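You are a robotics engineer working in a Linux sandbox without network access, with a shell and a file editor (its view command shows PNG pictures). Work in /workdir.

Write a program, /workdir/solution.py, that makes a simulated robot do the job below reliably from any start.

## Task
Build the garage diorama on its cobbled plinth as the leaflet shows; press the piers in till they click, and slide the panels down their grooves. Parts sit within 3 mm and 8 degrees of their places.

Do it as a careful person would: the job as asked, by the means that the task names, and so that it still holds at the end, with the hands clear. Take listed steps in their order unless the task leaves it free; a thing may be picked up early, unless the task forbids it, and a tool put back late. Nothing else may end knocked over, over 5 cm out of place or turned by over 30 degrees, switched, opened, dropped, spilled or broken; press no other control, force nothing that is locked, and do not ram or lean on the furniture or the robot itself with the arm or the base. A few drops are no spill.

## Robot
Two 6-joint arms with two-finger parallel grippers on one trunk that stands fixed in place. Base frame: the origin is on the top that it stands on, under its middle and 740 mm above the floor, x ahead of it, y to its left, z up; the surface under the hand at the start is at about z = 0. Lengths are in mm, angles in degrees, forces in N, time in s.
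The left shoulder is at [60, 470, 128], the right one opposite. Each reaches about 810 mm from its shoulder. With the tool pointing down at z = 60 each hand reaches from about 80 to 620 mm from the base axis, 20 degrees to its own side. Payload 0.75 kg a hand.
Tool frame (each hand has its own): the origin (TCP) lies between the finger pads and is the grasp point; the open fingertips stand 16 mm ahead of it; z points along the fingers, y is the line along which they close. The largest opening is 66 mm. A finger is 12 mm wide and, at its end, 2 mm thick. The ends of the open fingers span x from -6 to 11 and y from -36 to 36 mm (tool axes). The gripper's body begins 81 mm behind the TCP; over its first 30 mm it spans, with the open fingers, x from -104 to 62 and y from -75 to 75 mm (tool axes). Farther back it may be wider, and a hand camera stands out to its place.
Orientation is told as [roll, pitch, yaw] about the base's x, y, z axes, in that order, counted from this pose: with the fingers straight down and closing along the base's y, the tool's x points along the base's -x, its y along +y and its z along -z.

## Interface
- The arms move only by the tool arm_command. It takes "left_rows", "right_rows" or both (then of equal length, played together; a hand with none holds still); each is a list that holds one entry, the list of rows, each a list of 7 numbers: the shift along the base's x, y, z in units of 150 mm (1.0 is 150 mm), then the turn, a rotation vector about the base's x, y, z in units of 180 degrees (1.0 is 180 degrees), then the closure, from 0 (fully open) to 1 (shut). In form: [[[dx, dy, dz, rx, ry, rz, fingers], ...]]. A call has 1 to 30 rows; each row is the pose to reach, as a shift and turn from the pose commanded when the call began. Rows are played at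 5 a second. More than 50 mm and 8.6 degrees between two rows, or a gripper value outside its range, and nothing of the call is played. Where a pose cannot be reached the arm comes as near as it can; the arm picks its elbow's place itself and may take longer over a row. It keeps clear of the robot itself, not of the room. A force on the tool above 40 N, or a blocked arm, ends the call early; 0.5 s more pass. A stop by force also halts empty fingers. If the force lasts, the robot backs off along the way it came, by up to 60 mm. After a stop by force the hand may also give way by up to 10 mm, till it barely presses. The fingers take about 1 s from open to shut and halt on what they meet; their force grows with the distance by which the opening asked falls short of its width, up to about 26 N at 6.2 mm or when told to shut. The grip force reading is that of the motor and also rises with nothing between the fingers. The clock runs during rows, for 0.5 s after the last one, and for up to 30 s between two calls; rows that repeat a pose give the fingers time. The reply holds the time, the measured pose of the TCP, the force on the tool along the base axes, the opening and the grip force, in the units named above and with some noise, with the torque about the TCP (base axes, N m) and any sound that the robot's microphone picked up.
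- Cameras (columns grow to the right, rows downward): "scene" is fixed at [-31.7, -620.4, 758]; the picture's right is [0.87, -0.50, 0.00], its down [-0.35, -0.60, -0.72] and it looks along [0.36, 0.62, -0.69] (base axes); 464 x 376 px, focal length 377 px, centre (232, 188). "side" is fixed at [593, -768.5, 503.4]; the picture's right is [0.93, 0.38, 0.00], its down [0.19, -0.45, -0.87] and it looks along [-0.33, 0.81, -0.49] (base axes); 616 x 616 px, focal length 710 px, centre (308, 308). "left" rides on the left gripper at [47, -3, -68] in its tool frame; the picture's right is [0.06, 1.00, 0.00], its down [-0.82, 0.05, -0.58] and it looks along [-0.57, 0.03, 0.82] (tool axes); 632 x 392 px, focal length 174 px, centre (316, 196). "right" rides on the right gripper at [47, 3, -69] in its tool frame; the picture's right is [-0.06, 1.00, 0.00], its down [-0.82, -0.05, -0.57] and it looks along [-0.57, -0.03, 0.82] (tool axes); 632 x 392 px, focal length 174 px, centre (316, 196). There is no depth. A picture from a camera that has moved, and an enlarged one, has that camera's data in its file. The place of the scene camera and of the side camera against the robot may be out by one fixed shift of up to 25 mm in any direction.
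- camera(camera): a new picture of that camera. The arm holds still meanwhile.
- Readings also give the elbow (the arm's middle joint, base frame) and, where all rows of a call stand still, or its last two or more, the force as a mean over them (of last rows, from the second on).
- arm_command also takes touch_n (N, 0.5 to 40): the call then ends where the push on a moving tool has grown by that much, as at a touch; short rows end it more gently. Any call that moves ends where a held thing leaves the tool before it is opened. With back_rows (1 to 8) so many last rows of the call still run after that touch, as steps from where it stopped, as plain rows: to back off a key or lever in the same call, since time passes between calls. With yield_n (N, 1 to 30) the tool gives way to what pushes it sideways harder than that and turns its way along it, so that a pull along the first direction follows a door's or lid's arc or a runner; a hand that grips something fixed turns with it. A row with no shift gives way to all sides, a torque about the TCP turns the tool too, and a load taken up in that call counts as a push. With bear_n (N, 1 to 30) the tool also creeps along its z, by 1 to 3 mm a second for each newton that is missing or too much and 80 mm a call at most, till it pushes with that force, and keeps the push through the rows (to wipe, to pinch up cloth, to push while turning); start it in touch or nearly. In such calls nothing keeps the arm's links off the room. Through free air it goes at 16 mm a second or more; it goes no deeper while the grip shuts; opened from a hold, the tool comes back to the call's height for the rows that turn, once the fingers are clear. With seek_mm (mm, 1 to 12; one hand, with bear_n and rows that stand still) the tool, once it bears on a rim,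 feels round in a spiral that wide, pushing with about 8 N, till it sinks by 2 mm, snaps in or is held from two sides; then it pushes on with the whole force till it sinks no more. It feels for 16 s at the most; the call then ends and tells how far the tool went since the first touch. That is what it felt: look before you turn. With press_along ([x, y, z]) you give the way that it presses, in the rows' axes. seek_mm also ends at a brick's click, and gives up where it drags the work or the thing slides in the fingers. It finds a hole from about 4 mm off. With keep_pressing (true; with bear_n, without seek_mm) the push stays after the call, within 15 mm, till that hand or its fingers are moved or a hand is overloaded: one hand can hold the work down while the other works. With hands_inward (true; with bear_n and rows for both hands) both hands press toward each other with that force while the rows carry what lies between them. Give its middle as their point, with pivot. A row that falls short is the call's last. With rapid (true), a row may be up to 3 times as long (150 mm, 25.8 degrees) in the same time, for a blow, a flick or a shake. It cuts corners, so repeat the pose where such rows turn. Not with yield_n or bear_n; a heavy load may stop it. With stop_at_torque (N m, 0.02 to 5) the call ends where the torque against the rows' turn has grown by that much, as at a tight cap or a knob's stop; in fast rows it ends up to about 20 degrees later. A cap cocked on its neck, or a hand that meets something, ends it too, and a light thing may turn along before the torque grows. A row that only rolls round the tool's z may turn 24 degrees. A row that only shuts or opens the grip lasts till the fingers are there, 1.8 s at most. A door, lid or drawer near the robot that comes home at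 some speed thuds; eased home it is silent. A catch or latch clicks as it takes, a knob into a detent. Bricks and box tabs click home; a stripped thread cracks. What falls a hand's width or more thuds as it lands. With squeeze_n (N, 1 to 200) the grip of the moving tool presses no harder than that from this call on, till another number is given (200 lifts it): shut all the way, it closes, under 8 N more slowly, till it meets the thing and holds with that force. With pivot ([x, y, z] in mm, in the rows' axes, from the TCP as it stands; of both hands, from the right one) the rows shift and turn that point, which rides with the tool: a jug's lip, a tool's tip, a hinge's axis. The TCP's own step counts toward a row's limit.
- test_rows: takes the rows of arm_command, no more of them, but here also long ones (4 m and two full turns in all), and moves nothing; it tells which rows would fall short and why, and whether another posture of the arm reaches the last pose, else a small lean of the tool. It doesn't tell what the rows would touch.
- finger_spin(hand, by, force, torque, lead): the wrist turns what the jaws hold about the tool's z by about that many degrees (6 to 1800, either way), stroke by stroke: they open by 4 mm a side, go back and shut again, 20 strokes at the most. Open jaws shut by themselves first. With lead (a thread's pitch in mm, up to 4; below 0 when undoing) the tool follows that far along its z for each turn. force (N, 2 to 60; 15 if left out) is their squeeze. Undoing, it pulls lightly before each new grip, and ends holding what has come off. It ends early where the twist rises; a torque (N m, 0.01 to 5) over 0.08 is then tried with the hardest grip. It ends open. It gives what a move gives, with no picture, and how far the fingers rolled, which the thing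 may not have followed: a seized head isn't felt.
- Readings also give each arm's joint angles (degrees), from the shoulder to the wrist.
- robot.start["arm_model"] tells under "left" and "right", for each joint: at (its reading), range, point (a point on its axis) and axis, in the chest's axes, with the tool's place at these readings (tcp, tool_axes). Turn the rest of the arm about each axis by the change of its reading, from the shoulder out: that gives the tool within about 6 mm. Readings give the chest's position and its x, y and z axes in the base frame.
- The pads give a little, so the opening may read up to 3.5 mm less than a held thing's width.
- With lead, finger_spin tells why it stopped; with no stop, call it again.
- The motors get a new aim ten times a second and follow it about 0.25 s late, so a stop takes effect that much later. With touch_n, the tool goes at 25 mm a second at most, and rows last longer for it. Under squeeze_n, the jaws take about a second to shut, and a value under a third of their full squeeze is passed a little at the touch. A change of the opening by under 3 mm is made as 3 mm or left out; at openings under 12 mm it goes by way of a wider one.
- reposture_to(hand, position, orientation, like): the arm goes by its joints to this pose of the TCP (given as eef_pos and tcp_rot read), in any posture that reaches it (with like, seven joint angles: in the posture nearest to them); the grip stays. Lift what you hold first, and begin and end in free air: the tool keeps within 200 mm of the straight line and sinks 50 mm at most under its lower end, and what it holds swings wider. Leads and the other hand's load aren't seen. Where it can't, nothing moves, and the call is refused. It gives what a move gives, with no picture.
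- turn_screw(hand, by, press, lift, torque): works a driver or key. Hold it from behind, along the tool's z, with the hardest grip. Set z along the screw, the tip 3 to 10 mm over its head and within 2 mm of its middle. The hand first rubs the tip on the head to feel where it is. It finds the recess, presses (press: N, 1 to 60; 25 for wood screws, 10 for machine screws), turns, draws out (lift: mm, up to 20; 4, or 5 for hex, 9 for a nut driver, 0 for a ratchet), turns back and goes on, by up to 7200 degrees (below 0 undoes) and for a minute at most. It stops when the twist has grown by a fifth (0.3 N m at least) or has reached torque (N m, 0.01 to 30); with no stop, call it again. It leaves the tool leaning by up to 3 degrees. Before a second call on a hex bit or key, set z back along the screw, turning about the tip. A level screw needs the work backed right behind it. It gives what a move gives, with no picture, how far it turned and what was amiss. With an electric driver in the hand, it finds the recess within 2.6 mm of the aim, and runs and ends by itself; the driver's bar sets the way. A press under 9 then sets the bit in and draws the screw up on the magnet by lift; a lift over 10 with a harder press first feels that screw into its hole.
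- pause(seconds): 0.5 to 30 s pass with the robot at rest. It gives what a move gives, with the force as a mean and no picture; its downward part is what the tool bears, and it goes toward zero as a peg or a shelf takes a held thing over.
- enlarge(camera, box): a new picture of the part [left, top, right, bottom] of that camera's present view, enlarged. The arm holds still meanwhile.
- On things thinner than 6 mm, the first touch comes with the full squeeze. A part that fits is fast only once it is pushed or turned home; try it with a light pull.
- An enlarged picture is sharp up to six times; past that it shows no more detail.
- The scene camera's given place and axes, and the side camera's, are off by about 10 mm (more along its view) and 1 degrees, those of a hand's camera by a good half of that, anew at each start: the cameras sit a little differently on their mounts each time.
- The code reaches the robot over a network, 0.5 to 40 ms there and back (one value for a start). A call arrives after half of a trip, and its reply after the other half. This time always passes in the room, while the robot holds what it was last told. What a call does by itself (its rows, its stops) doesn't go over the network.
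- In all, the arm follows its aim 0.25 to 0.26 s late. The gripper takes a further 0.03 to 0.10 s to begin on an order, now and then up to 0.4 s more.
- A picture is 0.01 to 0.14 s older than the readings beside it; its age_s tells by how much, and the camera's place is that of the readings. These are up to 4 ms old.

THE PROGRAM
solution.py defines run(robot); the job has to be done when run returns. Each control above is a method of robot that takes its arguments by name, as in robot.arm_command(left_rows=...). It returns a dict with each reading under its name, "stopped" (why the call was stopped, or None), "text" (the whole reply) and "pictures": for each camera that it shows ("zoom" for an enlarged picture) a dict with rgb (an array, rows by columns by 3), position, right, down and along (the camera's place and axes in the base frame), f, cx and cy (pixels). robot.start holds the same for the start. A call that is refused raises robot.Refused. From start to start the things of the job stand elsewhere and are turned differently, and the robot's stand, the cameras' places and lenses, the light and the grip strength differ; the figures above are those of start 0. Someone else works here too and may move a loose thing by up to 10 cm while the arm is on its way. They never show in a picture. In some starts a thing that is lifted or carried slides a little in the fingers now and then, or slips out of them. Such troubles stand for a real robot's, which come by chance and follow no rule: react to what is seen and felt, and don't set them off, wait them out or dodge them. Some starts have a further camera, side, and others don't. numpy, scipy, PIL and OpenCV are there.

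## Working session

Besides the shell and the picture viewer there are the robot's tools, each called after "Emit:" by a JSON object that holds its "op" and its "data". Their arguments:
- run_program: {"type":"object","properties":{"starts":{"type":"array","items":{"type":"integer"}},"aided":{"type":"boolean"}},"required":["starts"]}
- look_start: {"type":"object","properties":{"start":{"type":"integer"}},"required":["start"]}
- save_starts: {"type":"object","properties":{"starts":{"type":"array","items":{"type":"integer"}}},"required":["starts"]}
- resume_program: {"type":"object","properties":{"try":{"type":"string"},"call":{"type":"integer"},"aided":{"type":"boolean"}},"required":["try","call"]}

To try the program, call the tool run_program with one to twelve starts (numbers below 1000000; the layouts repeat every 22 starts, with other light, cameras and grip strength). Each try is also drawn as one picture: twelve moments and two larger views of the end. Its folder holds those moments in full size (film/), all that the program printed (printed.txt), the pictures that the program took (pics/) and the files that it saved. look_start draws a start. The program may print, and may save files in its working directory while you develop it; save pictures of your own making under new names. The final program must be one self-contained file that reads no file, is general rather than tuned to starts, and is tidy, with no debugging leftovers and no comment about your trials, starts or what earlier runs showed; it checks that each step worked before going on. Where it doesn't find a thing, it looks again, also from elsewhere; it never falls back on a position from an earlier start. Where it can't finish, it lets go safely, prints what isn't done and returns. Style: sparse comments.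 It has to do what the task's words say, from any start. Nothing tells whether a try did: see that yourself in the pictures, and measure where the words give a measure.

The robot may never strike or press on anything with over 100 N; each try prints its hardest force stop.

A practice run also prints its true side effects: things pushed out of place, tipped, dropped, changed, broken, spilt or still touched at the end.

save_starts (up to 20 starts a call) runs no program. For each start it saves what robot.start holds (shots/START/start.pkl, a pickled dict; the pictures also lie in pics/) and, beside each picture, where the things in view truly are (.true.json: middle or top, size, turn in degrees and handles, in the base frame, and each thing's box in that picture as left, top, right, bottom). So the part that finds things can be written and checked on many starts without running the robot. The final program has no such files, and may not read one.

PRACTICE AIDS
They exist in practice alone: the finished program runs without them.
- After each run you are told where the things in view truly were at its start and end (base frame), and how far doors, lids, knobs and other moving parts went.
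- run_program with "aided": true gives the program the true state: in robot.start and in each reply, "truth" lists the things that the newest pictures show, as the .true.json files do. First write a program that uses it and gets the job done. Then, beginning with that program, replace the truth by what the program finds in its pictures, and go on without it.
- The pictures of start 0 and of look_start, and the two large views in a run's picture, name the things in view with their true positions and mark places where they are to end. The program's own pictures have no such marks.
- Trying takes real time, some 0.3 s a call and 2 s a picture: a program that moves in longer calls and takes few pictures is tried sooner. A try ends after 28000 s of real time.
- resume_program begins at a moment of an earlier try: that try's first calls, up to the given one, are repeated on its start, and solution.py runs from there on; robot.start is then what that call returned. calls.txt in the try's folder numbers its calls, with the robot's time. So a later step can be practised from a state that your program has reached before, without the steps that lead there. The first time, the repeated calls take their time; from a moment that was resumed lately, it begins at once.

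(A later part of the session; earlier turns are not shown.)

```bash
cd /workdir && cat src/m2_view.py src/m3_fit.py
```

```text
MAT_HALF = np.array([165.0, 430.0])
MAT_TOP = 5.0
GRID = 20.0
GRID_HALF = np.array([150.0, 400.0])


class View:
    """A picture with its camera's place T (camera to mat frame)."""

    def __init__(self, picture, camera):
        self.camera = camera
        self.rgb = np.ascontiguousarray(picture["rgb"])
        self.f = float(picture["f"])
        self.c = np.array([picture["cx"], picture["cy"]], float) - 0.5
        axes = np.array([picture["right"], picture["down"], picture["along"]], float).T
        self.told = pose(picture["position"], squared_up(axes))
        self.T = self.told.copy()
        self.size = np.array(self.rgb.shape[1::-1])
        self.grey = np.zeros(2)
        self.level = float(np.log(np.percentile(self.rgb[::4, ::4].mean(2), 85) + 6))
        self.q = self.hand = None

    def blurred(self, sigma):
        image = self.rgb.astype(np.float32)
        return cv2.GaussianBlur(image, (0, 0), sigma) if sigma > 0.5 else image

    def rays(self, uv):
        return np.c_[(np.asarray(uv, float) - self.c) / self.f, np.ones(len(uv))]

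    def project(self, points):
        p = (np.asarray(points, float) - self.T[:3, 3]) @ self.T[:3, :3]
        return p[..., :2] / np.maximum(p[..., 2:], 1e-3) * self.f + self.c

    def inside(self, uv, margin=0):
        return ((uv >= margin) & (uv <= self.size - 1 - margin)).all(-1)

    def on_plane(self, uv, z):
        """Where pixels meet the level z, and the sine of the rays' dip."""
        d = unit(self.rays(uv) @ self.T[:3, :3].T)
        dip = np.maximum(-d[:, 2], 1e-3)
        return self.T[:3, 3] + d * ((self.T[2, 3] - z) / dip)[:, None], dip

    def lattice(self, step):
        u, v = np.meshgrid(*(np.arange(step // 2, n, step) for n in self.size))
        return np.c_[u.ravel(), v.ravel()]

    def clear(self):
        """A mask of the pixels that the hand leaves free."""
        rays = unit(self.rays(self.lattice(4)) @ self.T[:3, :3].T)
        free = self.hand.shape.cast(self.hand.T, self.T[:3, 3], rays)[0] == np.inf
        free = cv2.erode(free.reshape((self.size[1] + 1) // 4, -1).astype(np.float32), np.ones((3, 3)))
        return cv2.resize(free, self.size.tolist())

    def tones(self, rgb):
        """Redness and blueness against the mat's colour, and brightness; all logarithmic."""
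        log = np.log(np.asarray(rgb, np.float32) + 6)
        return (log[..., 0] - log[..., 1] - self.grey[0], log[..., 2] - log[..., 1] - self.grey[1],
                log.mean(-1))


def mat_colour(views, guess):
    """The commonest colour beside thin bright lines on the table, which is the mat's."""
    tones = []
    for view in views:
        smooth = cv2.medianBlur(view.rgb, 7)
        uv = grid_points(view, smooth.min(2) > 45)[0]
        u, v = np.round(uv[view.on_plane(uv, MAT_TOP)[1] > 0.6]).astype(int).T
        tones.append(np.column_stack(view.tones(smooth[v, u])[:2]) + view.grey)
    tones = np.concatenate(tones)
    tones = tones[tones[:, 1] - tones[:, 0] > -0.25]
    if len(tones) < 200:
        return guess
    tones = tones[::len(tones) // 1000 + 1]
    near = norm(tones[:, None] - tones) < 0.04
    return np.median(tones[near[near.sum(1).argmax()]], 0)


def mat_and_wood(view):
    red, blue, light = view.tones(cv2.blur(view.rgb, (5, 5)))
    mat = (np.hypot(red, blue) < 0.085) & (light > 4.1)
    level = np.median(light[mat]) if mat.any() else 4.7
    mat &= (light > level - 0.55) & (light < level + 0.45)
    wood = (red > 0.17) & (red < 0.45) & (blue < -0.3) & (light > level - 0.1)
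    return mat, wood


def grid_points(view, mask):
    """Middles of thin bright lines within the mask, and their normals."""
    image = np.log(view.rgb.astype(np.float32).mean(2) + 8)
    sigma = 1.1
    x = np.arange(-4, 5.0)
    k0 = np.exp(-x * x / 2 / sigma ** 2)
    k0 /= k0.sum()
    k1 = x * k0 / sigma ** 2
    k2 = (x * x / sigma ** 2 - 1) * k0 / sigma ** 2
    k2 -= k2.sum() * k0
    gx, gy, xx, yy, xy = (cv2.sepFilter2D(image, -1, a, b)
                          for a, b in ((k1, k0), (k0, k1), (k2, k0), (k0, k2), (k1, k1)))
    spread = np.hypot((xx - yy) / 2, xy)
    ridge = np.maximum(spread - (xx + yy) / 2, 1e-6)
    valley = cv2.dilate(spread + (xx + yy) / 2, np.ones((7, 7)))
    a, b, total = (cv2.GaussianBlur(ridge * m, (0, 0), 2.5) for m in (yy - xx, -2 * xy, 2 * spread))
    angle = 0.5 * np.arctan2(b, a)
    nx, ny = np.cos(angle), np.sin(angle)
    offset = (gx * nx + gy * ny) / ridge
    good = ((ridge > 0.007) & (np.abs(offset) < 0.55) & (np.hypot(a, b) > 0.75 * total)
            & (valley < ridge + 0.003) & (cv2.erode(mask.astype(np.uint8), np.ones((5, 5))) > 0))
    good[:4] = good[-4:] = good[:, :4] = good[:, -4:] = False
    v, u = np.nonzero(good)
    normal = np.c_[nx[good], ny[good]]
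    return np.c_[u, v] + normal * offset[good][:, None], normal


def snap_to_grid(T, rays, axis, f, scales):
    """Refines a camera's place so that rays meet the nearest grid lines across their axis."""
    index = np.arange(len(rays))
    for scale in scales:
        R, t = T[:3, :3], T[:3, 3]
        d = rays @ R.T
        line = t + d * ((MAT_TOP - t[2]) / d[:, 2:])
        line[index, axis] = np.round((line[index, axis] - GRID_HALF[axis]) / GRID) * GRID + GRID_HALF[axis]
        p = (line - t) @ R
        flat = p[:, :2] / p[:, 2:]
        along = np.eye(3)[1 - axis] @ R
        normal = unit((along[:, :2] - flat * along[:, 2:])[:, ::-1] * [-1, 1])
        miss = f * ((flat - rays[:, :2]) * normal).sum(1)
        g = np.c_[normal, -(normal * flat).sum(1)] * (f / p[:, 2:]) @ R.T
        J = np.c_[-g, np.cross(g, line - t)]
        weight = 1 / (1 + (miss / scale) ** 2) ** 2
        H = (J.T * weight) @ J + np.diag([0.01] * 3 + [10] * 3)
        T = nudged(T, -np.linalg.solve(H, (J.T * weight) @ miss))
    return T, miss, H


def place_by_grid(view, reach=0.12):
    """The camera's place as the mat's grid gives it, up to whole squares, and its covariance."""
    uv, normal = grid_points(view, mat_and_wood(view)[0])
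    spot, dip = view.on_plane(uv, MAT_TOP)
    use = np.flatnonzero((dip > 0.45) & (np.abs(spot[:, :2]) < MAT_HALF + 30).all(1))
    if len(use) < 150:
        return None
    use = use[::len(use) // 2500 + 1]
    rays = view.rays(uv[use])
    planes = unit(np.cross(rays, np.c_[-normal[use, 1], normal[use, 0], np.zeros(len(use))]))
    R = view.T[:3, :3]
    for scale in (reach, 0.7 * reach, 0.05, 0.04, 0.03, 0.03, 0.03):
        world = planes @ R.T
        along = (np.abs(world[:, 1]) < np.abs(world[:, 0])).astype(int)
        miss = world[np.arange(len(world)), along]
        J = np.cross(world, np.eye(3)[along])
        weighted = J.T / (1 + (miss / scale) ** 2) ** 2
        pull = weighted @ miss + 0.5 * rotvec(R @ view.T[:3, :3].T)
        R = rot(-np.linalg.solve(weighted @ J + 0.5 * np.eye(3), pull)) @ R
    keep = np.abs(miss) < 0.06
    rays, axis = rays[keep], 1 - along[keep]
    if min((axis == 0).sum(), (axis == 1).sum()) < 40:
        return None
    heights = (view.T[2, 3] - MAT_TOP) * np.exp(np.linspace(-reach, reach, 49))
    zoom = view.f / 174
    for lean in ((0, 0, 0), (1, 0, 0), (-1, 0, 0), (0, 1, 0), (0, -1, 0)):
        turned = rot(1.2 * DEG * np.array(lean)) @ R
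        d, k = unit(rays[::3] @ turned.T), axis[::3]
        slope = -d[np.arange(len(d)), k] / d[:, 2]
        waves = np.exp(2j * np.pi * heights[:, None] * slope / GRID) * d[:, 2] ** 2
        sums = np.c_[waves[:, k == 0].sum(1), waves[:, k == 1].sum(1)]
        best = np.abs(sums).sum(1).argmax()
        phase = GRID_HALF - np.angle(sums[best]) / (2 * np.pi) * GRID
        xy = phase + np.round((view.T[:2, 3] - phase) / GRID) * GRID
        T, miss, H = snap_to_grid(pose([*xy, MAT_TOP + heights[best]], turned), rays, axis, view.f,
                                  (3 * zoom, 2 * zoom, 1.5 * zoom, zoom, 0.7 * zoom, 0.5, 0.4, 0.4))
        if min((np.abs(miss[axis == k]) < 0.7).mean() for k in (0, 1)) > 0.75:
            return T, np.linalg.inv(H) * 0.6
    return None


def surface_samples(view, step):
    """Table points that look like mat (+1) or like bare wood (-1)."""
    mat, wood = mat_and_wood(view)
    uv = view.lattice(step)
    spot, dip = view.on_plane(uv, MAT_TOP)
    sign = mat[uv[:, 1], uv[:, 0]].astype(int) - wood[uv[:, 1], uv[:, 0]]
    use = (sign != 0) & (dip > 0.35)
    return spot[use, :2], sign[use]


def find_mat(views):
    """The mat's rough place in the frame that the views are given in."""
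    cell, span = 5.0, 1000.0
    n = int(2 * span / cell)
    spots, signs = (np.concatenate(a) for a in zip(*(surface_samples(v, 2) for v in views)))
    best = (-np.inf, None)
    for yaw in np.arange(-40, 41, 2) * DEG:
        index = np.floor((spots @ rot_z(yaw)[:2, :2] + span) / cell).astype(int)
        use = ((index >= 0) & (index < n)).all(1)
        votes = np.zeros((n, n), np.float32)
        np.add.at(votes, tuple(index[use].T), signs[use])
        votes = np.sign(votes)
        window = (2 * MAT_HALF / cell).astype(int)
        score = ndimage.uniform_filter(votes, window, mode="constant")
        ring = ndimage.uniform_filter(votes, window + 16, mode="constant") * np.prod((window + 16) / window)
        score = 2 * score - ring
        i = np.unravel_index(score.argmax(), score.shape)
        if score[i] > best[0]:
            best = (score[i], pose(rot_z(yaw) @ [*(np.array(i) * cell - span), 0], rot_z(yaw)))
    return best[1]


def whole_squares(views):
    """The shift by whole grid squares that best puts the mat's border where the views show it."""
    spots, signs = (np.concatenate(a) for a in zip(*(surface_samples(v, 3) for v in views)))

    def misfit(shift):
        out = (np.abs(spots + shift) - MAT_HALF).max(1)
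        return ((out > 2) & (out < 45) & (signs > 0)).sum() + ((out < -2) & (signs < 0)).sum()

    shifts = [GRID * np.array(s) for s in itertools.product(range(-5, 6), repeat=2)]
    return min(shifts, key=lambda s: misfit(s) + 0.01 * s @ s)


PROFILE = np.arange(-15, 16)


def likeness(view, rgb):
    """How much colours look like each paint, from 0 to 1."""
    red, blue, light = view.tones(rgb)
    light = light - view.level
    plain = (0.3 - np.hypot(red - 0.05, blue + 0.05)) / 0.15
    scores = [np.minimum((red - 0.15) / 0.15, (red + 0.8 * blue - 0.01) / 0.12),
              (blue - red - 0.2) / 0.2,
              np.minimum((-red - blue - 0.15) / 0.15, (0.05 - red) / 0.1),
              np.minimum(plain, (-light - 0.45) / 0.4),
              np.minimum.reduce([(red - blue - 0.06) / 0.07, (0.56 - red + blue) / 0.15, (light + 1.6) / 0.6]),
              np.minimum((0.15 - np.hypot(red, blue - 0.02)) / 0.08, (light + 1.5) / 0.4),
              (-light - 0.2) / 0.4, np.ones_like(red), np.ones_like(red)]
    return np.clip(np.stack(scores, -1), 0, 1)


def first_hits(things, origin, rays):
    reach, paint, normal = (np.array(a) for a in zip(*(t.shape.cast(t.T, origin, rays) for t in things)))
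    nearest = reach.argmin(0), np.arange(len(rays))
    return reach[nearest], paint[nearest], normal[nearest]


def outline(thing, view, others):
    """Points of a thing's edges that a view should show, their normals in it, the paints beside them, weights."""
    eye, marks = view.T[:3, 3], thing.shape.marks @ thing.T[:3, :3].T
    points = marks[:, 0] + thing.T[:3, 3]
    rays = unit(points - eye)
    front = (marks[:, 2:] * rays[:, None]).sum(2) < 0
    sharp = (marks[:, 2] * marks[:, 3]).sum(1) < 0.8
    across = np.cross(rays, marks[:, 1])
    keep = (np.where(sharp, front.any(1), front.sum(1) == 1) & (norm(across) > 0.2)
            & (rays @ view.T[:3, 2] > 0.3) & view.inside(view.project(points), 3))
    points, tangent, across = points[keep], marks[keep, 1], unit(across[keep])
    reach = norm(points - eye)
    aside = across * np.maximum(0.2, reach / view.f)[:, None]
    sides = [first_hits([thing, view.hand, *others], eye, unit(points + s * aside - eye)) for s in (-1, 1)]
    (near_a, paint_a, normal_a), (near_b, paint_b, normal_b) = sides
    slack = 1 + 5 * norm(aside)
    jump = np.maximum(near_a, near_b) > reach + 2 * slack
    weight = np.where((paint_a != paint_b), 1, 0.3 * (jump | ((normal_a * normal_b).sum(1) < 0.8)))
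    keep = (weight > 0) & (np.minimum(near_a, near_b) > reach - slack) & (np.maximum(paint_a, paint_b) < HAND_PAINT)
    uv = view.project(points)
    normal = unit((view.project(points + 0.1 * tangent) - uv)[:, ::-1] * [1, -1])
    normal *= np.sign(((view.project(points + aside) - uv) * normal).sum(1))[:, None]
    return points[keep], normal[keep], np.c_[paint_a, paint_b][keep], weight[keep]


def edge_profiles(view, uv, normal, paints, step):
    """Across each edge: the picture's gradient, and how well it suits the paints."""
    image = view.blurred(0.45 * step)
    spots = (uv[:, None] + step * PROFILE[:, None] * normal[:, None]).astype(np.float32)
    along = (step * normal[:, None, ::-1] * [1, -1]).astype(np.float32)
    rgb = np.mean([cv2.remap(image, spots + k * along, None, cv2.INTER_LINEAR, borderMode=cv2.BORDER_REPLICATE)
                   for k in (-1, 0, 1)], 0)
    slope = norm(np.gradient(rgb, axis=1))
    like = likeness(view, rgb)
    a, b = (np.take_along_axis(like, paints[:, k, None, None], 2)[..., 0] for k in (0, 1))
    before, after = (np.clip(np.arange(len(PROFILE)) + k, 0, len(PROFILE) - 1) for k in (-2, 2))
    shade = np.log(rgb.mean(2) + 6)
    dark = np.isin(paints, (BLACK, HOLE)) @ [1, -1]
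    suits = a[:, before] * b[:, after] * np.clip(1 + dark[:, None] * (shade[:, after] - shade[:, before] - 0.25 * dark[:, None]) * 4, 0, 1)
    own = (paints[:, :1] != paints[:, 1:]) * np.maximum((paints[:, :1] < BLACK) * a[:, after], (paints[:, 1:] < BLACK) * b[:, before])
    strength = slope / (slope + 2 + 0.05 * rgb.mean(2))
    return slope, strength * (0.1 + 0.9 * suits) * (1 - 0.5 * own)


def fit(thing, views, spread, others=(), frame=None, levels=(1, 0.3, 0, 0)):
    """Moves a thing till its edges meet those in the views; spread is in the frame's axes (mm and degrees)."""
    frame = pose(thing.middle) if frame is None else frame
    basis = np.kron(np.eye(2), frame[:3, :3]) * spread * np.repeat([1, DEG], 3)
    start, x, chance = thing.T, np.zeros(6), np.random.default_rng(0)
    for level in levels:
        rows, centre = [], frame[:3, 3] + basis[:3] @ x
        for view in views:
            points, normal, paints, weight = outline(thing, view, others)
            if len(points) < 4:
                continue
            uv = view.project(points)
            pull = np.stack([((view.project(points + 0.1 * e) - uv) * normal).sum(1) / 0.1 for e in np.eye(3)], 1)
            J = np.c_[pull, np.cross(points - centre, pull)] @ basis
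            step = max(0.8, level * np.percentile(norm(J), 80) / 5.5)
            slope, score = edge_profiles(view, uv, normal, paints, step)
            noise = np.hypot(0.5, 0.25 * norm(pull) / step) * math.sqrt(1 + weight.sum() / 15)
            rows.append((J / step, slope, score, weight, noise, np.clip(0.3 * norm(pull) / step, 0.9, 3)))
        if not rows:
            thing.fit = 0.0
            return thing
        J, slope, score, weight, noise, slack = (np.concatenate(a) for a in zip(*rows))
        index, move = np.arange(len(J)), np.zeros(6)
        if level:
            wide = np.pad(ndimage.maximum_filter1d(score, 2, 1) + score, ((0, 0), (1, 1))) / 2
            for scale in (1, 0.4, 0.15):
                tries = move + level * scale * chance.normal(size=(900, 6)) * (np.arange(900) > 0)[:, None]
                cells = np.clip(np.rint(tries @ J.T).astype(int) - PROFILE[0] + 1, 0, len(PROFILE) + 1)
                move = tries[(wide[index, cells] @ weight / weight.sum() - 0.004 * norm(x + tries) ** 2).argmax()]
        left, mid, right = slope[:, :-2], slope[:, 1:-1], slope[:, 2:]
        peaks = PROFILE[1:-1] + (right - left) / 2 / np.maximum(2 * mid - left - right, 1e-6)
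        score = score[:, 1:-1] * ((mid >= left) & (mid > right))
        for width in (2, 1.5, 1.2, 1):
            near = score * np.exp(-0.5 * ((peaks - (J @ move)[:, None]) / (width * slack[:, None])) ** 2)
            best = index, near.argmax(1)
            trust = J.T * weight * near[best] / noise ** 2
            move = np.linalg.solve(trust @ J + np.eye(6), trust @ np.clip(peaks[best], -20, 20) - x)
        x = x + move
        thing.T, thing.fit = nudged(start, basis @ x, frame[:3, 3]), weight @ near[best] / (weight.sum() + 3)
    return thing
```

```bash
cd /workdir && cat src/m5_find.py src/m6_plan.py
```

```text
VOXEL = np.array([3.0, 3.0, 4.0])
FIELD = np.array([[-380.0, -520.0], [260.0, 520.0]])


class Evidence:
    """For each paint and each cell of space, the share of the views that show that paint there."""

    def __init__(self, views, area=FIELD):
        self.low = np.r_[area[0], 2.0]
        self.size = np.r_[(area[1] - area[0]) // VOXEL[:2], 37].astype(int)
        cells = self.low + np.indices([*self.size[:2], 1]).reshape(3, *self.size[:2]).transpose(1, 2, 0) * VOXEL
        sums = np.zeros((self.size[2], *self.size[:2], 7), np.float32)
        for view in views:
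            clear = view.clear[..., None]
            image = np.dstack([likeness(view, view.blurred(0.6))[..., :HOLE] * clear, clear])
            parts = np.ascontiguousarray(image[..., :4]), np.ascontiguousarray(image[..., 4:])
            level = ((cells - view.T[:3, 3]) @ view.T[:3, :3]).astype(np.float32)
            for k, total in enumerate(sums):
                p = level + np.float32(k * VOXEL[2] * view.T[2, :3])
                uv = p[..., :2] / np.maximum(p[..., 2:], 1) * np.float32(view.f) + view.c.astype(np.float32)
                weight = (p[..., 2:] > 30) * 1e4 / (np.einsum("ijk,ijk->ij", p, p)[..., None] + 2e4)
                total += weight * np.dstack([cv2.remap(part, uv, None, cv2.INTER_LINEAR) for part in parts])
        self.share = (sums[..., :-1] / (sums[..., -1:] + 0.03)).transpose(3, 1, 2, 0)

    def at(self, paints, points):
        i, j, k = np.moveaxis(np.clip(np.rint((points - self.low) / VOXEL).astype(int), 0, self.size - 1), -1, 0)
        return self.share[paints, i, j, k]

    def spots(self, paint):
        """Places over which the paint stands out."""
        top = self.share[paint].max(2)
        found = (top > 0.45) & (top > ndimage.uniform_filter(top, 15) + 0.08)
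        return self.low[:2] + np.argwhere(found) * VOXEL[:2]


@functools.lru_cache(None)
def probes(kind):
    """Points in and beside a part, each with a paint and a weight for or against it."""
    main = kind.paints[kind.paints < PALE][0]
    points = kind.filled(2.0, 8.0)
    outside = kind.outside(points)
    paints = np.where((outside < 0).any(1), kind.paints[::-1][(outside[:, ::-1] < 0).argmax(1)], ANY)
    away = outside[:, kind.paints == main].min(1)
    groups = [(paints == main, main, 1), ((away > 3) & (away < 8) & (paints != main) & (points[:, 2] > 0), main, -1),
              ((away < 0) & np.isin(paints, (ANY, GREEN)), main, -0.3), (paints == GREEN, GREEN, 0.3)]
    if kind is ROOF:
        groups += [(paints == PALE, PALE, 0.5), (paints == SLATE, SLATE, 0.5), (paints == SLATE, PALE, -0.5)]
    chance, rows = np.random.default_rng(0), []
    for members, paint, weight in groups:
        chosen = chance.permutation(points[members])[:int(90 * abs(weight))]
        rows += [[*point, paint, weight / len(chosen)] for point in chosen]
    rows = np.array(rows)
    return main, points[paints == main].mean(0), rows[:, :3], rows[:, 3].astype(int), rows[:, 4]


def floor_at(points, plinth):
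    level = MAT_TOP * (np.abs(points[..., :2]) < MAT_HALF).all(-1)
    local = (points[..., :2] - plinth.T[:2, 3]) @ plinth.T[:2, :2]
    return np.where((np.abs(local) < PLINTH.solids[1][0][-1, :2]).all(-1), PLINTH_TOP, level)


def showing(thing, views, count):
    """The views that show most of a thing from nearby."""
    corners = apply(thing.T, thing.shape.corners[::len(thing.shape.corners) // 16 + 1])

    def worth(view):
        offset = corners - view.T[:3, 3]
        clear = view.hand.shape.cast(view.hand.T, view.T[:3, 3], unit(offset))[0] > norm(offset)
        return (clear & view.inside(view.project(corners))).mean() ** 2 * view.f / norm(offset).mean()

    return sorted(views, key=worth, reverse=True)[:count]


def resting_spread(thing, plinth, shift, turn):
    """How far off a resting part may be, in mm and degrees; one that lies or overhangs may also lean."""
    uneven = np.ptp(floor_at(apply(thing.T, thing.shape.corners), plinth)) > 0
    lean = 3.0 if uneven else 1.5 if thing.lying else 0.5
    return [shift, shift, 2.0 if uneven else 0.4, lean, lean, turn]


def find_plinth(evidence, views):
    level = evidence.share[PALE, :, :, int((PLINTH_TOP - evidence.low[2]) / VOXEL[2])]
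    cells = evidence.low[:2] + np.indices(level.shape).transpose(1, 2, 0) * VOXEL[:2]
    top = ndimage.binary_opening(ndimage.binary_fill_holes((level > 0.5) & (np.abs(cells) < MAT_HALF).all(2)), iterations=3)
    labels, count = ndimage.label(top)
    if not count:
        return None
    middle, size, angle = cv2.minAreaRect(cells[labels == np.bincount(labels[top]).argmax()].astype(np.float32))
    guesses = [Thing(PLINTH, pose([*middle, 0], rot_z((angle + 90 * (size[0] > size[1]) + turn) * DEG))) for turn in (0, 180)]
    best = max((fit(guess, showing(guess, views, 6), [6, 6, 0.3, 0.1, 0.1, 2]) for guess in guesses), key=lambda t: t.fit)
    return best if best.fit > 0.5 else None


def guesses_for(kind, evidence, plinth, taken, count):
    """The resting poses of a part that agree best with the evidence."""
    main, heart, points, paints, weights = probes(kind)
    spots, found = evidence.spots(main), []
    spots = spots[~taken.ravel()[map_index(spots)]]
    floors = floor_at(spots, plinth)
    for rest in kind.rests if len(spots) else []:
        turns = kind.turns if rest[2, 2] > 0.5 else 1
        for yaw in np.arange(0, 360 / turns, 7.5 if kind.radius > 35 else 15) * DEG:
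            R = rot_z(yaw) @ rest
            origins = np.c_[spots - (R @ heart)[:2], floors - (kind.corners @ R[2]).min()]
            rough = evidence.at(paints[::6], origins[:, None] + points[::6] @ R.T) @ weights[::6]
            origins = origins[np.argsort(-rough)[:150]]
            scores = evidence.at(paints, origins[:, None] + points @ R.T) @ weights
            found += [(score, origin, R) for score, origin in zip(scores, origins) if score > 0.15]
    chosen = []
    for score, origin, R in sorted(found, key=lambda f: -f[0]):
        T = pose(origin, R)
        if len(chosen) < count and not any(norm(apply(T, kind.middle) - other.middle) < 0.3 * kind.radius + 8
                                           and R[:, 2] @ other.T[:3, 2] > 0.5 for other in chosen):
            chosen.append(Thing(kind, T))
            chosen[-1].evidence = score
    return chosen


def overlap(a, b):
    """Whether two things would stand in each other."""
    if norm(a.middle - b.middle) > a.shape.radius + b.shape.radius:
        return False
    a, b = sorted((a, b), key=lambda t: t.shape.radius)
    points = a.shape.filled(3.0)
    points = points[a.shape.outside(points).min(1) < 0]
    return (b.shape.outside(apply(inv(b.T) @ a.T, points)).min(1) < 2).mean() > 0.25


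def best_turn(thing, turns, views, spread, others, **options):
    """Fits a part at several turns about the middle of its main paint, and keeps the best."""
    heart = apply(thing.T, probes(thing.shape)[1])
    tries = [Thing(thing.shape, nudged(thing.T, np.r_[0, 0, 0, 0, 0, turn * DEG], heart)) for turn in turns]
    return max((fit(t, views, spread, others, **options) for t in tries), key=lambda t: t.fit)


def fit_guess(guess, views, plinth, known):
    """Fits a part whose turn the evidence leaves in doubt."""
    kind, others = guess.shape, [plinth, *known]
    spread, turns = resting_spread(guess, plinth, 3, 7), [0]
    if guess.lying:
        turns = [0, -20, 20]
    elif kind.turns < 24 and np.ptp(kind.corners[:, 1]) < 30:
        turns = np.arange(0, 360 / kind.turns, 22.5)
    rough = best_turn(guess, turns, views, spread, others, levels=(1,))
    part = best_turn(rough, [0, 180] if guess.lying else [0], views, spread, others, levels=(0.5, 0, 0))
    part.evidence = guess.evidence
    return part


def find_parts(wanted, evidence, views, plinth, known=()):
    """Looks for the wanted kinds of parts, beside the known things."""
    rivals, found, taken = [], [], covered(known, 3)
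    for kind in dict.fromkeys(wanted):
        for guess in guesses_for(kind, evidence, plinth, taken, 2 * wanted.count(kind) + 4):
            if not any(overlap(guess, other) for other in known):
                rivals.append(fit_guess(guess, showing(guess, views, 4), plinth, known))
    for rival in sorted(rivals, key=lambda t: -t.fit - 0.3 * t.evidence):
        spare = wanted.count(rival.shape) > sum(other.shape is rival.shape for other in found)
        if spare and rival.fit > 0.2 and not any(overlap(rival, other) for other in found):
            found.append(rival)
    return found


MAP_LOW, MAP_CELL, MAP_SIZE = np.array([-540.0, -780.0]), 1.5, (640, 1040)
MARGINS = (1.5, 4.0, 9.0, 18.0)
FINGER_COSTS, BODY_COSTS, TRAVEL_COSTS = (np.inf, 0.4, 0.1, 0), (np.inf, np.inf, 1.0, 0.3), (np.inf, 20, 4, 0.5)
PAD_MIDDLE, FINGERTIP = 2.3, 16.0
ARM_BASE = Shape([turned([(230, 0), (230, 50)], HAND_PAINT), turned([(170, 0), (170, 240)], HAND_PAINT)])
MAST = Shape([turned([(105, 0), (105, 45)], HAND_PAINT), turned([(70, 0), (70, 900)], HAND_PAINT)])


def map_points():
    return MAP_LOW + np.indices(MAP_SIZE).transpose(1, 2, 0) * MAP_CELL


def map_index(points):
    cells = np.clip(((points[..., :2] - MAP_LOW) / MAP_CELL + 0.5).astype(np.int32), 0, np.array(MAP_SIZE) - 1)
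    return cells[..., 0] * MAP_SIZE[1] + cells[..., 1]


def disc(radius):
    return cv2.getStructuringElement(cv2.MORPH_ELLIPSE, (2 * round(radius / MAP_CELL) + 1,) * 2)


def bare_ground(views):
    """Where some view shows the bare mat or the bare table."""
    points = map_points()[::2, ::2]
    beyond = (np.abs(points) - MAT_HALF).max(2)
    points, bare = np.dstack([points, MAT_TOP * (beyond < 0)]), np.abs(beyond) < 4
    for view in views:
        clear = view.clear[..., None] > 0.9
        masks = cv2.erode((np.dstack(mat_and_wood(view)) & clear).astype(np.uint8), np.ones((3, 3)))
        seen = cv2.remap(masks, view.project(points).astype(np.float32), None, cv2.INTER_NEAREST)
        bare |= (np.where(beyond < 0, seen[..., 0], seen[..., 1]) > 0) & (unit(points - view.T[:3, 3])[..., 2] < -0.3)
    return cv2.morphologyEx(bare.astype(np.uint8).repeat(2, 0).repeat(2, 1), cv2.MORPH_CLOSE, disc(3)) > 0


class Terrain:
    """The height of all that stands on the table, widened by several margins."""

    def __init__(self, things, ground):
        height = ground.copy()
        for thing in things:
            corners = apply(thing.T, thing.shape.corners)
            low, high = (divmod(map_index(p), MAP_SIZE[1]) for p in (corners.min(0) - 2, corners.max(0) + 2))
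            patch = height[low[0]:high[0] + 1, low[1]:high[1] + 1]
            points = MAP_LOW + (np.indices(patch.shape).reshape(2, -1).T + low) * MAP_CELL
            eye = np.r_[thing.middle[:2], 1e5]
            rays = unit(np.c_[points, np.zeros(len(points))] - eye)
            np.maximum(patch, (eye[2] + thing.shape.cast(thing.T, eye, rays)[0] * rays[:, 2]).reshape(patch.shape), patch)
        self.levels = [(cv2.dilate(height, disc(margin)) + margin).ravel() for margin in MARGINS]

    def cost(self, poses, points, prices):
        """For each pose, the price of the least margin that the points fall within."""
        world = np.einsum("nij,pj->npi", poses[:, :3, :3].astype(np.float32), points.astype(np.float32), optimize=True)
        world += poses[:, None, :3, 3].astype(np.float32)
        index, cost, near = map_index(world), np.zeros(len(poses)), np.arange(len(poses))
        for level, price in zip(self.levels[::-1], prices[::-1]):
            near = near[(world[near, :, 2] < level[index[near]]).any(1)]
            cost[near] = price
        return cost

    def hand_cost(self, poses, opening):
        fingers, body = hand_points(opening)
        cost = self.cost(poses, body, BODY_COSTS)
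        free = cost < np.inf
        cost[free] += self.cost(poses[free], fingers, FINGER_COSTS)
        return cost


@functools.lru_cache(None)
def hand_points(opening):
    """Points on the fingers, and points on and in the rest of the hand."""
    fingers, body = (Shape(solids) for solids in (hand_shape(opening).solids[:2], hand_shape(opening).solids[2:]))
    inner = body.filled(22.0)
    return (np.r_[fingers.corners, fingers.marks[::4, 0]],
            np.r_[body.corners, body.marks[::4, 0], inner[body.outside(inner).min(1) < 0]])


class Grasps:
    """The ways to hold a kind of part, as poses of the tool in the part's frame."""

    def __init__(self, kind):
        rows = []
        for across, width, point, least, most in kind.holds:
            opening = int(max(width, min(np.ptp(kind.corners @ across), 22)) + 13)
            closed = np.concatenate(hand_points(round(width)))
            for lean, beyond in itertools.product(np.arange(-most, most + 1, 7.5 if most > 60 else 5), (7.5, 4.5)):
                R = pointing(math.atan2(-across[0], across[1]), lean * DEG)
                G = pose(point - R @ [PAD_MIDDLE, 0, FINGERTIP - beyond], R)
                if abs(lean) >= least and kind.outside(apply(G, closed)).min() > -1.3:
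                    rows.append((G, width, opening, 0.4 * (beyond < 5)))
        self.poses, self.widths, self.openings, self.costs = (np.array(column) for column in zip(*rows))
        self.turns = np.array([pose(R=rot_z(2 * math.pi * k / kind.turns)) for k in range(kind.turns)])
        self.kind = kind

    def headroom(self, T, tools):
        """How far the tool must rise for its fingertips to clear the part."""
        return np.maximum(apply(T, self.kind.corners)[:, 2].max() - tools[..., 2, 3] + FINGERTIP + 8, 22)

    def prices(self, arm, T, terrain, rise=0.0, fussy=1.0):
        """The cost of each grasp of a part at T, for each of the part's like turns."""
        tools = T @ self.turns[:, None] @ self.poses
        above = tools.copy()
        above[..., 2, 3] += np.maximum(self.headroom(T, tools), rise)
        lean = np.arccos(np.clip(-tools[..., 2, 2], -1, 1)) / DEG
        askew = np.abs(tools[..., 2, 1])
        cost = np.maximum(arm.strain(tools), arm.strain(above)) + self.costs / 2 + fussy * (lean / 60) ** 2 + 6 * askew
        cost += 0.5 * np.maximum(tools[..., 2, 0], 0)
        cost[(lean > 76) | (askew > askew.min(0).max() + 0.1) | (askew > 0.6)] = np.inf
        for opening in set(self.openings):
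            these = (cost < np.inf) & (self.openings == opening)
            cost[these] += terrain.hand_cost(tools[these], opening)
        return cost


grasps_of = functools.lru_cache(None)(Grasps)


class Move:
    """One arm's carrying of a part to a pose, with the tool at grasp in the part's frame."""

    def __init__(self, arm, grasps, index, turn, target, final):
        self.arm, self.target, self.final = arm, target, final
        self.grasp, self.turn = grasps.poses[index], turn
        self.width, self.opening = grasps.widths[index], grasps.openings[index]
        self.key = arm.name, index


def plan(arms, part, goal, entry, terrain, stations, avoid=()):
    """The first move of the cheapest way to bring a part to its goal, if need be by setting it down between."""
    grasps = grasps_of(part.shape)

    def prices(T, *more):
        table = np.array([grasps.prices(arm, T, terrain, *more) for arm in arms])
        for name, index in avoid:
            table[[arm.name for arm in arms].index(name), :, index] += 1.5
        return table.min(1), table.argmin(1)

    (source, source_turn), stops = prices(part.T), [(goal, *prices(goal, entry + 14, 2.0))]
    onward = stops[0][1][None]
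    if (source + onward).min() > 5:
        stops += [(T, *prices(T)) for T in stations()]
        costs = np.array([cost for _, cost, _ in stops])
        onward = np.where(np.arange(len(stops))[:, None, None] == 0, costs, np.inf)
        for _ in range(3):
            onward[1:] = costs[1:] + (costs[1:] + onward.min(0)).min((1, 2), keepdims=True) + 1.5
    total = source + onward
    stop, side, index = np.unravel_index(total.argmin(), total.shape)
    if total.min() == np.inf:
        return None
    T, _, turn = stops[stop]
    move = Move(arms[side], grasps, index, grasps.turns[source_turn[side, index]], T @ grasps.turns[turn[side, index]], stop == 0)
    move.cost = total.min()
    return move


def travel(arm, q, terrain, load=None):
    """Moves up, across and down to joint positions, clear of the terrain; load is points that the tool carries."""
    points = np.concatenate([*hand_points(round(arm.opening)), *([] if load is None else [load])])
    ends = np.array([arm.tool(), arm.tool(q)])
    options = []
    for height in (-1, 30, 70, 120, 180):
        top = ends[:, 2, 3].max() + height if height > 0 else 0
        stops = [arm.q, arm.raised(arm.q, top - ends[0, 2, 3]), arm.raised(q, top - ends[1, 2, 3]), q]
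        path = [p for a, b in zip(stops, stops[1:]) if b is not a for p in arm.sweep(a, b)]
        poses = np.array([arm.tool(a + (b - a) * k / 3) for a, b in zip([arm.q, *path], path) for k in (1, 2, 3)])
        aside = norm((poses[:, None] - ends)[..., :2, [0, 2, 3]] * [60, 100, 1]).max(-1).min(1) > 5
        cost = terrain.cost(poses[aside], points, TRAVEL_COSTS).max(initial=0)
        options.append((cost + height / 200, path))
        if cost == 0:
            break
    cost, path = min(options, key=lambda option: option[0])
    if cost == np.inf:
        raise Trouble("the %s arm finds no free way" % arm.name)
    arm.follow(path)


def sight(eyes, lens, clear, points):
    """For cameras and points: how well each is seen, and from which of six sides."""
    local = np.einsum("npi,nij->npj", points - eyes[:, None, :3, 3], eyes[:, :3, :3])
    uv = local[..., :2] / np.maximum(local[..., 2:], 1) * lens.f + lens.c
    u, v = np.moveaxis(np.clip(uv, 0, lens.size - 1).astype(int), -1, 0)
    way = unit(points - eyes[:, None, :3, 3])
    worth = lens.inside(uv, 6) * clear[v, u] * np.minimum(200 / norm(local), 1.2) * np.clip(-way[..., 2] * 2.5 - 0.5, 0, 1)
    worth *= np.clip(0.4 + 1.5 * norm(way[..., :2]), 0, 1)
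    return worth, (np.arctan2(way[..., 1], way[..., 0]) * 3 / math.pi % 6).astype(int) % 6


def viewpoints(arm, points, terrain, views, count):
    """Joint positions from which the hand's camera adds most to what the views show of some points."""
    seen, index = np.zeros((len(points), 6)), np.arange(len(points))
    for view in views:
        worth, side = (a[0] for a in sight(view.T[None], view, view.clear, points))
        seen[index, side] = np.maximum(seen[index, side], worth)
    low, high = np.maximum(points.min(0)[:2] - 130, FIELD[0]), np.minimum(points.max(0)[:2] + 130, FIELD[1])
    turns = [pointing(yaw * DEG, tilt * DEG) for yaw in range(0, 360, 45) for tilt in (0, 25)]
    poses = np.array([pose((x, y, z), R) for x in np.arange(low[0], high[0], 65) for y in np.arange(low[1], high[1], 65)
                      for z in (150, 190) for R in turns])
    poses = poses[arm.strain(poses) < 1]
    poses = poses[terrain.cost(poses, np.concatenate(hand_points(66)), TRAVEL_COSTS) == 0]
    arm.lens.T, arm.lens.hand = arm.mount, Thing(hand_shape(66), np.eye(4))
    worth, side = sight(poses @ arm.mount, arm.lens, arm.lens.clear, points)
    chosen = []
    for _ in range(count if len(poses) else 0):
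        gain = np.maximum(worth - seen[index, side], 0)
        best = (np.exp(-seen.sum(1)) * (1 - np.exp(-gain))).sum(1).argmax()
        if gain[best].max() > 0.1:
            seen[index, side[best]] += gain[best]
            chosen.append(arm.joints_for(poses[best]))
    tour = [arm.q]
    while chosen:
        tour.append(chosen.pop(int(norm(np.array(chosen) - tour[-1]).argmin())))
    return tour[1:]
```

```bash
cd /workdir && cat src/m7_bench.py src/m8_carry.py
```

```text
# Places of the left hand over the mat (x, y, z, yaw, tilt, roll); the right hand mirrors them.
SURVEY = [(0, 300, 170, 0, 0, 0), (40, 260, 150, -60, 10, 10), (10, 330, 160, 70, -10, 0), (-40, 200, 210, -130, 0, -10),
          (-150, 230, 170, -100, 20, 0), (-190, 90, 170, -170, -10, 10), (-130, 130, 170, 30, -15, 0),
          (-80, 100, 150, 0, 25, -10), (30, 100, 140, -45, 0, 0), (-20, 20, 160, -80, 15, 15), (60, 30, 150, -45, 30, 0),
          (70, 160, 150, -150, -10, -10), (90, 280, 140, -90, -10, 0)]
REST = (-90, 400, 230, 0, 0, 0)


def over_mat(arm, x, y, z, yaw, tilt, roll):
    return arm.solve(pose([x, -arm.side * y, z], pointing(-arm.side * yaw * DEG, tilt * DEG, -arm.side * roll * DEG)))


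def covered(things, margin):
    """The map's cells within a margin of some things."""
    mask = np.zeros(MAP_SIZE, np.uint8)
    for thing in things:
        cells = np.rint((apply(thing.T, thing.shape.corners)[:, :2] - MAP_LOW) / MAP_CELL).astype(np.int32)
        cv2.fillConvexPoly(mask, cv2.convexHull(cells[:, ::-1].copy()), 1)
    return cv2.dilate(mask, disc(margin)) > 0


class Bench:
    """The arms, and what is known of the table."""

    def __init__(self, robot):
        self.arms = [Arm(robot, name) for name in ("left", "right")]
        self.busy = self.plinth = None
        self.fixtures, self.loose, self.built = [], [], []
        self.bare = np.zeros(MAP_SIZE, bool)
        self.floor = np.float32(MAT_TOP) * (np.abs(map_points()) < MAT_HALF).all(2)
        self.ground = self.floor

    def things(self, without=None):
        return [thing for thing in [self.plinth, *self.built, *self.loose] if thing and thing is not without]

    def terrain(self, without=None, wary=True):
        return Terrain(self.fixtures + self.things(without), self.ground if wary else self.floor)

    def missing(self):
        kinds = [place.kind for place in PLACES]
        for part in self.loose + self.built:
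            kinds.remove(part.shape)
        return kinds

    def use(self, arm):
        """Takes the other arm out of the way."""
        other = self.busy
        if other not in (arm, None):
            travel(other, over_mat(other, *REST), self.terrain(wary=False))
        self.busy = arm

    def survey(self):
        """Calibrates both arms on the mat, then finds the plinth and the parts."""
        for arm in self.arms:
            arm.lens.grey = arm.grey = mat_colour([arm.lens], arm.grey)
        to_mat, views = inv(find_mat([arm.lens for arm in self.arms])), []
        for arm in self.arms:
            arm.base = to_mat @ arm.base
            arm.swing(over_mat(arm, *REST))
        for arm in self.arms:
            own = []
            for stop in SURVEY:
                arm.swing(over_mat(arm, *stop))
                own.append(arm.look())
            arm.grey = mat_colour(own, arm.grey)
            arm.calibrate([arm.place(view) for view in own])
            arm.swing(over_mat(arm, *REST))
            views += own
        feet = [arm.base[:3, 3] * [1, 1, 0] for arm in self.arms]
        trunk = (feet[0] + feet[1]) / 2 - SHOULDER[0] * unit(np.cross(feet[0] - feet[1], Z))
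        self.fixtures = [Thing(ARM_BASE, pose(foot)) for foot in feet] + [Thing(MAST, pose(trunk))]
        self.plinth = find_plinth(Evidence(views, np.array([-MAT_HALF, MAT_HALF])), views)
        self.map_ground(views)
        self.search(FIELD, views, 3)
        self.map_ground(views)

    def map_ground(self, views):
        """Marks what is neither bare nor a known thing: low stands on the mat, and anything beside it."""
        self.bare |= bare_ground(views)
        unknown = ~self.bare & ~covered(self.things() + self.fixtures, 16)
        unknown = cv2.morphologyEx(unknown.astype(np.uint8), cv2.MORPH_OPEN, disc(3))
        depth = MAP_CELL * cv2.distanceTransform(unknown * (self.floor == 0), cv2.DIST_L2, 3)
        self.ground = self.floor + np.maximum(9 * unknown, np.minimum(4 * depth, 20 + 2 * depth)).astype(np.float32)

    def look_over(self, points, views, count):
        """Adds views of some points, each from the arm that is nearer to them."""
        terrain = self.terrain()
        distances = np.array([norm(points - arm.base[:3, 3]) for arm in self.arms])
        for arm, distance in sorted(zip(self.arms, distances), key=lambda pair: pair[0] is not self.busy):
            near = points[distance <= distances.min(0)]
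            for q in viewpoints(arm, near, terrain, views, math.ceil(count * len(near) / len(points))) if len(near) else []:
                self.use(arm)
                arm.closure = 0.0
                travel(arm, q, terrain)
                views.append(arm.look())

    def search(self, area, views, rounds):
        """Looks over an area from more and more places till no part is missing."""
        for _ in range(rounds):
            points = map_points()[::8, ::8]
            unknown = ~bare_ground(views) & ~covered(self.things() + self.fixtures, 10)
            unknown = cv2.morphologyEx(unknown.astype(np.uint8), cv2.MORPH_OPEN, disc(3))
            wide = cv2.morphologyEx(unknown, cv2.MORPH_OPEN, disc(45)) * (self.ground > 60) * bool(views)
            open_to = cv2.dilate(unknown & ~cv2.dilate(wide, disc(20)), disc(6))[::8, ::8] > 0
            points = points[open_to & ((points > area[0]) & (points < area[1])).all(2)]
            if len(points):
                self.look_over(np.c_[points, np.full(len(points), 25.0)], views, 4 + int(np.ptp(area, axis=0).prod() / 6e4))
            evidence = Evidence(views, area)
            self.plinth = self.plinth or find_plinth(evidence, views)
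            if self.plinth:
                self.loose += find_parts(self.missing(), evidence, views, self.plinth, self.fixtures + self.built + self.loose)
            if not self.missing():
                return

    def find_again(self, part, arm):
        """Looks for a part that has gone astray: where it was, under the hand, and then everywhere."""
        self.loose.remove(part)
        spots = np.array([part.middle[:2], arm.tool()[:2, 3]])
        for area, rounds in ((np.clip([spots.min(0) - 150, spots.max(0) + 150], *FIELD), 2), (FIELD, 2)):
            if part.shape in self.missing():
                self.search(area, [], rounds)

    def track(self, views, focus, others):
        """Follows the plinth, which slides a little as parts go in; gives its shift as the views show it."""
        members = [self.plinth] + [part for part in self.built if part.shape.clicks]
        solids = [(apply(thing.T, corners), paint) for thing in members for corners, paint in thing.shape.solids]
        whole = fit(Thing(Shape(solids), np.eye(4)), views, [1.8, 1.8, 0.5, 0.15, 0.15, 0.6],
                    [thing for thing in others if thing not in members], pose(focus))
        level = nudged(np.eye(4), gap(whole.T @ pose(focus), pose(focus)) * [1, 1, 0, 0, 0, 1], focus)
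        for thing in [self.plinth, *self.built]:
            thing.T = level @ thing.T
        return whole.T

    def stations(self, part, terrain):
        """Free and level places to stand a part on: some that both arms reach, and some near it."""
        kind = part.shape
        foot = kind.filled(5.0, 4.0)
        foot = foot[foot[:, 2] == foot[0, 2]] * [1, 1, 0]
        level = (self.bare & (self.floor > 0)) | covered([self.plinth, part], 2)
        spots = np.array(list(itertools.product(range(-150, 151, 15), range(-405, 406, 15))), float)
        found = []
        for yaw in np.arange(0, 360 / kind.turns, 30) * DEG:
            poses = np.array([pose([*spot, z], rot_z(yaw)) for spot, z in zip(spots, floor_at(spots, self.plinth))])
            points = foot @ rot_z(yaw).T + poses[:, None, :3, 3]
            free = (level.ravel()[map_index(points)] & (floor_at(points, self.plinth) == points[..., 2])).all(1)
            free &= terrain.cost(poses, foot + 9.5 * Z, (1, 1, 1, 0)) == 0
            poses = [T for T, p in zip(poses[free], points[free])
                     if PLINTH.outside(apply(inv(self.plinth.T), p) - Z)[:, 2:].min() > 0]
            for way in (lambda T: max(norm(T[:3, 3] - arm.base[:3, 3]) for arm in self.arms),
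                        lambda T: norm(T[:3, 3] - part.middle)):
                chosen = []
                for T in sorted(poses, key=way):
                    if len(chosen) < 6 and all(norm(T[:3, 3] - other[:3, 3]) > 44 for other in chosen):
                        chosen.append(T)
                found += chosen
        return found


LIFTING_JOINT = np.eye(6)[1]


class Lost(Trouble):
    """A part is not where it was thought to be."""


class Rethink(Trouble):
    """A part needs another plan."""


class Carry:
    """A part's way from where it rests to its target, in the fingers of one arm."""

    def __init__(self, bench, part, move):
        self.bench, self.part, self.move = bench, part, move
        self.arm, self.kind, self.goal = move.arm, part.shape, move.target
        self.others = bench.things(part)
        self.hold = None

    def offset(self):
        """Where the held part is, seen from its goal."""
        return gap(inv(self.goal) @ self.arm.tool() @ self.hold, np.eye(4))

    def tool_for(self, height):
        return shifted(self.goal, height * Z) @ inv(self.hold)

    def clear_of(self, T, tool):
        return shifted(tool, grasps_of(self.kind).headroom(T, tool) * Z)

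    def sight(self, T, spread, frame=None):
        """Measures the part, which should be at T, in a close picture."""
        view = self.arm.look_at(apply(T, self.kind.corners))
        return fit(Thing(self.kind, T), [view], spread, self.others, frame)

    def approach(self):
        """Goes over the part and makes sure of its place; gives the tool's pose for the grasp."""
        arm, part, move = self.arm, self.part, self.move
        self.bench.use(arm)
        arm.closure = 1 - move.opening / FULL_OPENING
        travel(arm, arm.solve(self.clear_of(part.T, part.T @ move.turn @ move.grasp)), self.bench.terrain(wary=move.wary))
        if abs(arm.opening - move.opening) > 3:
            arm.grip(move.opening)
        seen = best_turn(part, [0, 180] if part.lying else [0], [arm.look_at(apply(part.T, self.kind.corners))],
                         resting_spread(part, self.bench.plinth, 1.2, 70 / self.kind.radius), self.others)
        if seen.fit < 0.1:
            raise Lost("the %s has moved" % self.kind.name)
        turned_round, part.T = seen.T[:3, 2] @ part.T[:3, 2] < 0, seen.T
        if turned_round:
            raise Rethink("the %s lies the other way round" % self.kind.name)
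        return part.T @ move.turn @ move.grasp

    def take(self, rise):
        arm, tool = self.arm, self.approach()
        arm.line(tool, step=10)
        arm.settle(tool, within=FINE * [1.6, 1.2, 0.8, 1.5, 1.5, 2], axes=tool[:3, :3], tries=8)
        arm.grip(0)
        if abs(arm.opening + 1 - self.move.width) > 2:
            raise Lost("the fingers miss the %s" % self.kind.name)
        # Closing centres and squares the part between the pads, and leaves the rest of the error.
        error = gap(inv(tool) @ arm.tool(), np.eye(4)) * [1, 0, 1, 0, 1, 0]
        self.hold = inv(self.move.grasp @ nudged(np.eye(4), error))
        start = arm.tool()
        arm.line(shifted(start, rise * Z), step=6)
        self.measure()

    def check_hold(self):
        if abs(self.arm.opening + 1 - self.move.width) > 2.4 or self.arm.opening < 1.5:
            self.hold = None
            raise Lost("the %s has slipped out" % self.kind.name)

    def measure(self):
        """Finds how the part sits in the fingers."""
        self.check_hold()
        tool = self.arm.tool()
        seen = self.sight(tool @ self.hold, [0.7, 0.3, 0.7, 0.3, 1.0, 0.7], tool)
        self.hold = inv(tool) @ seen.T

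    def bring(self, height):
        """Carries the part to a height over its goal."""
        load = apply(self.hold, np.r_[self.kind.corners, self.kind.marks[::3, 0]])
        travel(self.arm, self.arm.solve(self.tool_for(height)), self.bench.terrain(self.part, self.move.wary), load)
        self.measure()

    def sight_seat(self):
        """Corrects the goal by a look at what the part is to stand on, from where the arm now is."""
        others = [Thing(self.kind, self.arm.tool() @ self.hold), *self.others]
        around = apply(self.goal, self.kind.corners) + 25 * np.r_[np.eye(3), -np.eye(3)][:, None]
        views = [self.arm.look(), self.arm.look_at(around)]
        self.goal = self.bench.track(views, self.goal[:3, 3], others) @ self.goal
        if self.kind is CHIMNEY:
            roof = next(part for part in self.bench.built if part.shape is ROOF)
            seen = fit(Thing(ROOF, roof.T), views, [1, 1, 0.6, 0.2, 0.2, 0.6], [t for t in others if t is not roof], self.goal)
            self.goal = seen.T @ inv(roof.T) @ self.goal

    def touch_down(self, aim, entry):
        """Lowers the part by one joint alone, which keeps its line; tells whether it sank past the entry."""
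        arm, tip = self.arm, self.hold[:3, 3]
        across, along, half = self.kind.play
        within = np.r_[0.7 * across, 0.6 * along, 1.3, 0.6 * DEG, 0.6 * DEG, min(0.55 * across / (half + 0.1), 3 * DEG)]
        q = arm.solve(self.goal @ pose([aim[0], aim[1], entry], rot_z(aim[2])) @ inv(self.hold))
        down = LIFTING_JOINT / -arm.jacobian(apply(arm.tool(), tip))[2, 1]
        arm.settle(arm.tool(q - 2.6 * down), tip, within, self.goal[:3, :3])
        for _ in range(6):
            before = self.offset()[2] - entry
            arm.drive(down * min(before + 4.5, 4.5), learn=float(before > 1.2))
            self.check_hold()
            after = self.offset()[2] - entry
            if after < -2.5 or (before < 1.2 and before - after < 0.4):
                break
        return after < -2.5

    def insert(self, entries):
        """Tries the likeliest spots for each seat, one after another, till the part goes home."""
        across, along, half = self.kind.play

        def fits(miss):
            return (np.abs(miss[..., 0]) + half * np.abs(miss[..., 2]) < across) & (np.abs(miss[..., 1]) < along)

        spots = np.random.default_rng(0).standard_t(4, size=(700, 3)) * [0.55, 0.55, 0.3 * DEG]
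        spots[0] = 0
        near, odds = fits(0.7 * (spots[:, None] - spots)), np.ones(len(spots))
        for entry in entries:
            self.arm.line(self.tool_for(entry + 5), step=5, learn=entry == entries[0])
            for attempt in range(24):
                sank = self.touch_down(spots[(near @ odds).argmax() if attempt else 0], entry)
                miss = self.offset()[[0, 1, 5]]
                if sank and (entry > entries[-1] or self.slide(miss)):
                    break
                odds[fits(spots - miss)] *= 0.25
                if sank or attempt % 4 == 3:
                    self.arm.line(self.tool_for(entry + 6), step=6, learn=False)
                    self.measure()
            else:
                raise Trouble("the %s does not go into its seat" % self.kind.name)

    def slide(self, miss):
        """Slides the entered part down and presses it home; a pier must click."""
        arm, seat = self.arm, self.goal @ pose([miss[0], miss[1], 0], rot_z(miss[2]))
        arm.heard, height = False, np.inf
        while 1.5 < self.offset()[2] < height - 1:
            height = self.offset()[2]
            arm.line(shifted(seat, max(height - 14, -1.5) * Z) @ inv(self.hold), step=4, learn=False)
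        for push in range(3, 36 if self.kind.clicks else 16, 4):
            target = shifted(seat, (self.offset()[2] - 1) * Z) @ inv(self.hold)
            arm.drive(arm.solve(target) - arm.q, learn=0, push=push)
            self.check_hold()
            if arm.heard if self.kind.clicks else self.offset()[2] < 1.5:
                return True
            if push > 14 and self.offset()[2] > 4:
                break
        return False

    def stand(self):
        """Stands the part on a level place."""
        self.arm.line(self.tool_for(5), step=5)
        self.touch_down(np.zeros(3), 0)

    def let_go(self):
        """Opens the fingers and lifts them clear."""
        arm = self.arm
        if self.hold is not None:
            self.part.T = arm.tool() @ self.hold
        arm.send([arm.q + arm.lead(0)])
        arm.grip(self.move.opening)
        self.hold = None
        arm.line(self.clear_of(self.part.T, arm.tool()), step=10)

    def confirm(self):
        """Checks that the released part stands at its goal."""
        seen = self.sight(self.goal, [1, 1, 1, 1.5, 1.5, 2])
        error = gap(seen.T, self.goal)
        self.part.T = self.goal
        if seen.fit < 0.05 or norm(error[:3]) > 3 or norm(error[3:]) > 6 * DEG:
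            raise Lost("the %s does not stand right" % self.kind.name)


def choose(bench, place, avoid):
    """A part for a place and its next move."""
    goal = bench.plinth.T @ place.T
    parts = sorted((part for part in bench.loose if part.shape is place.kind), key=lambda part: norm(part.middle - goal[:3, 3]))
    for wary, part in itertools.product((True, False), parts):
        terrain = bench.terrain(part, wary)
        move = plan(bench.arms, part, goal, place.entries[0], terrain, lambda: bench.stations(part, terrain), avoid)
        if move:
            move.wary = wary
            return Carry(bench, part, move)
    raise Trouble("no %s is within reach" % place.kind.name if parts else "the %s is not to be seen" % place.kind.name)


def install(bench, place):
    avoid = []
    for _ in range(8):
        carry = choose(bench, place, avoid)
        try:
            carry.take(24)
            if carry.move.final:
                carry.bring(place.entries[0] + 14)
                carry.sight_seat()
                carry.insert(place.entries)
            else:
                carry.bring(14)
                carry.stand()
            carry.let_go()
            carry.confirm()
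        except Rethink:
            continue
        except Lost:
            avoid.append(carry.move.key)
            carry.let_go()
            bench.find_again(carry.part, carry.arm)
            continue
        if carry.move.final:
            bench.loose.remove(carry.part)
            bench.built.append(carry.part)
            return
    raise Trouble("the %s does not stay in hand or in place" % place.kind.name)


def run(robot):
    bench = Bench(robot)
    try:
        bench.survey()
        for place in PLACES:
            install(bench, place)
        print("The diorama is built.")
    except Trouble as trouble:
        print("Stopped, as %s." % trouble)
    bench.use(None)
```

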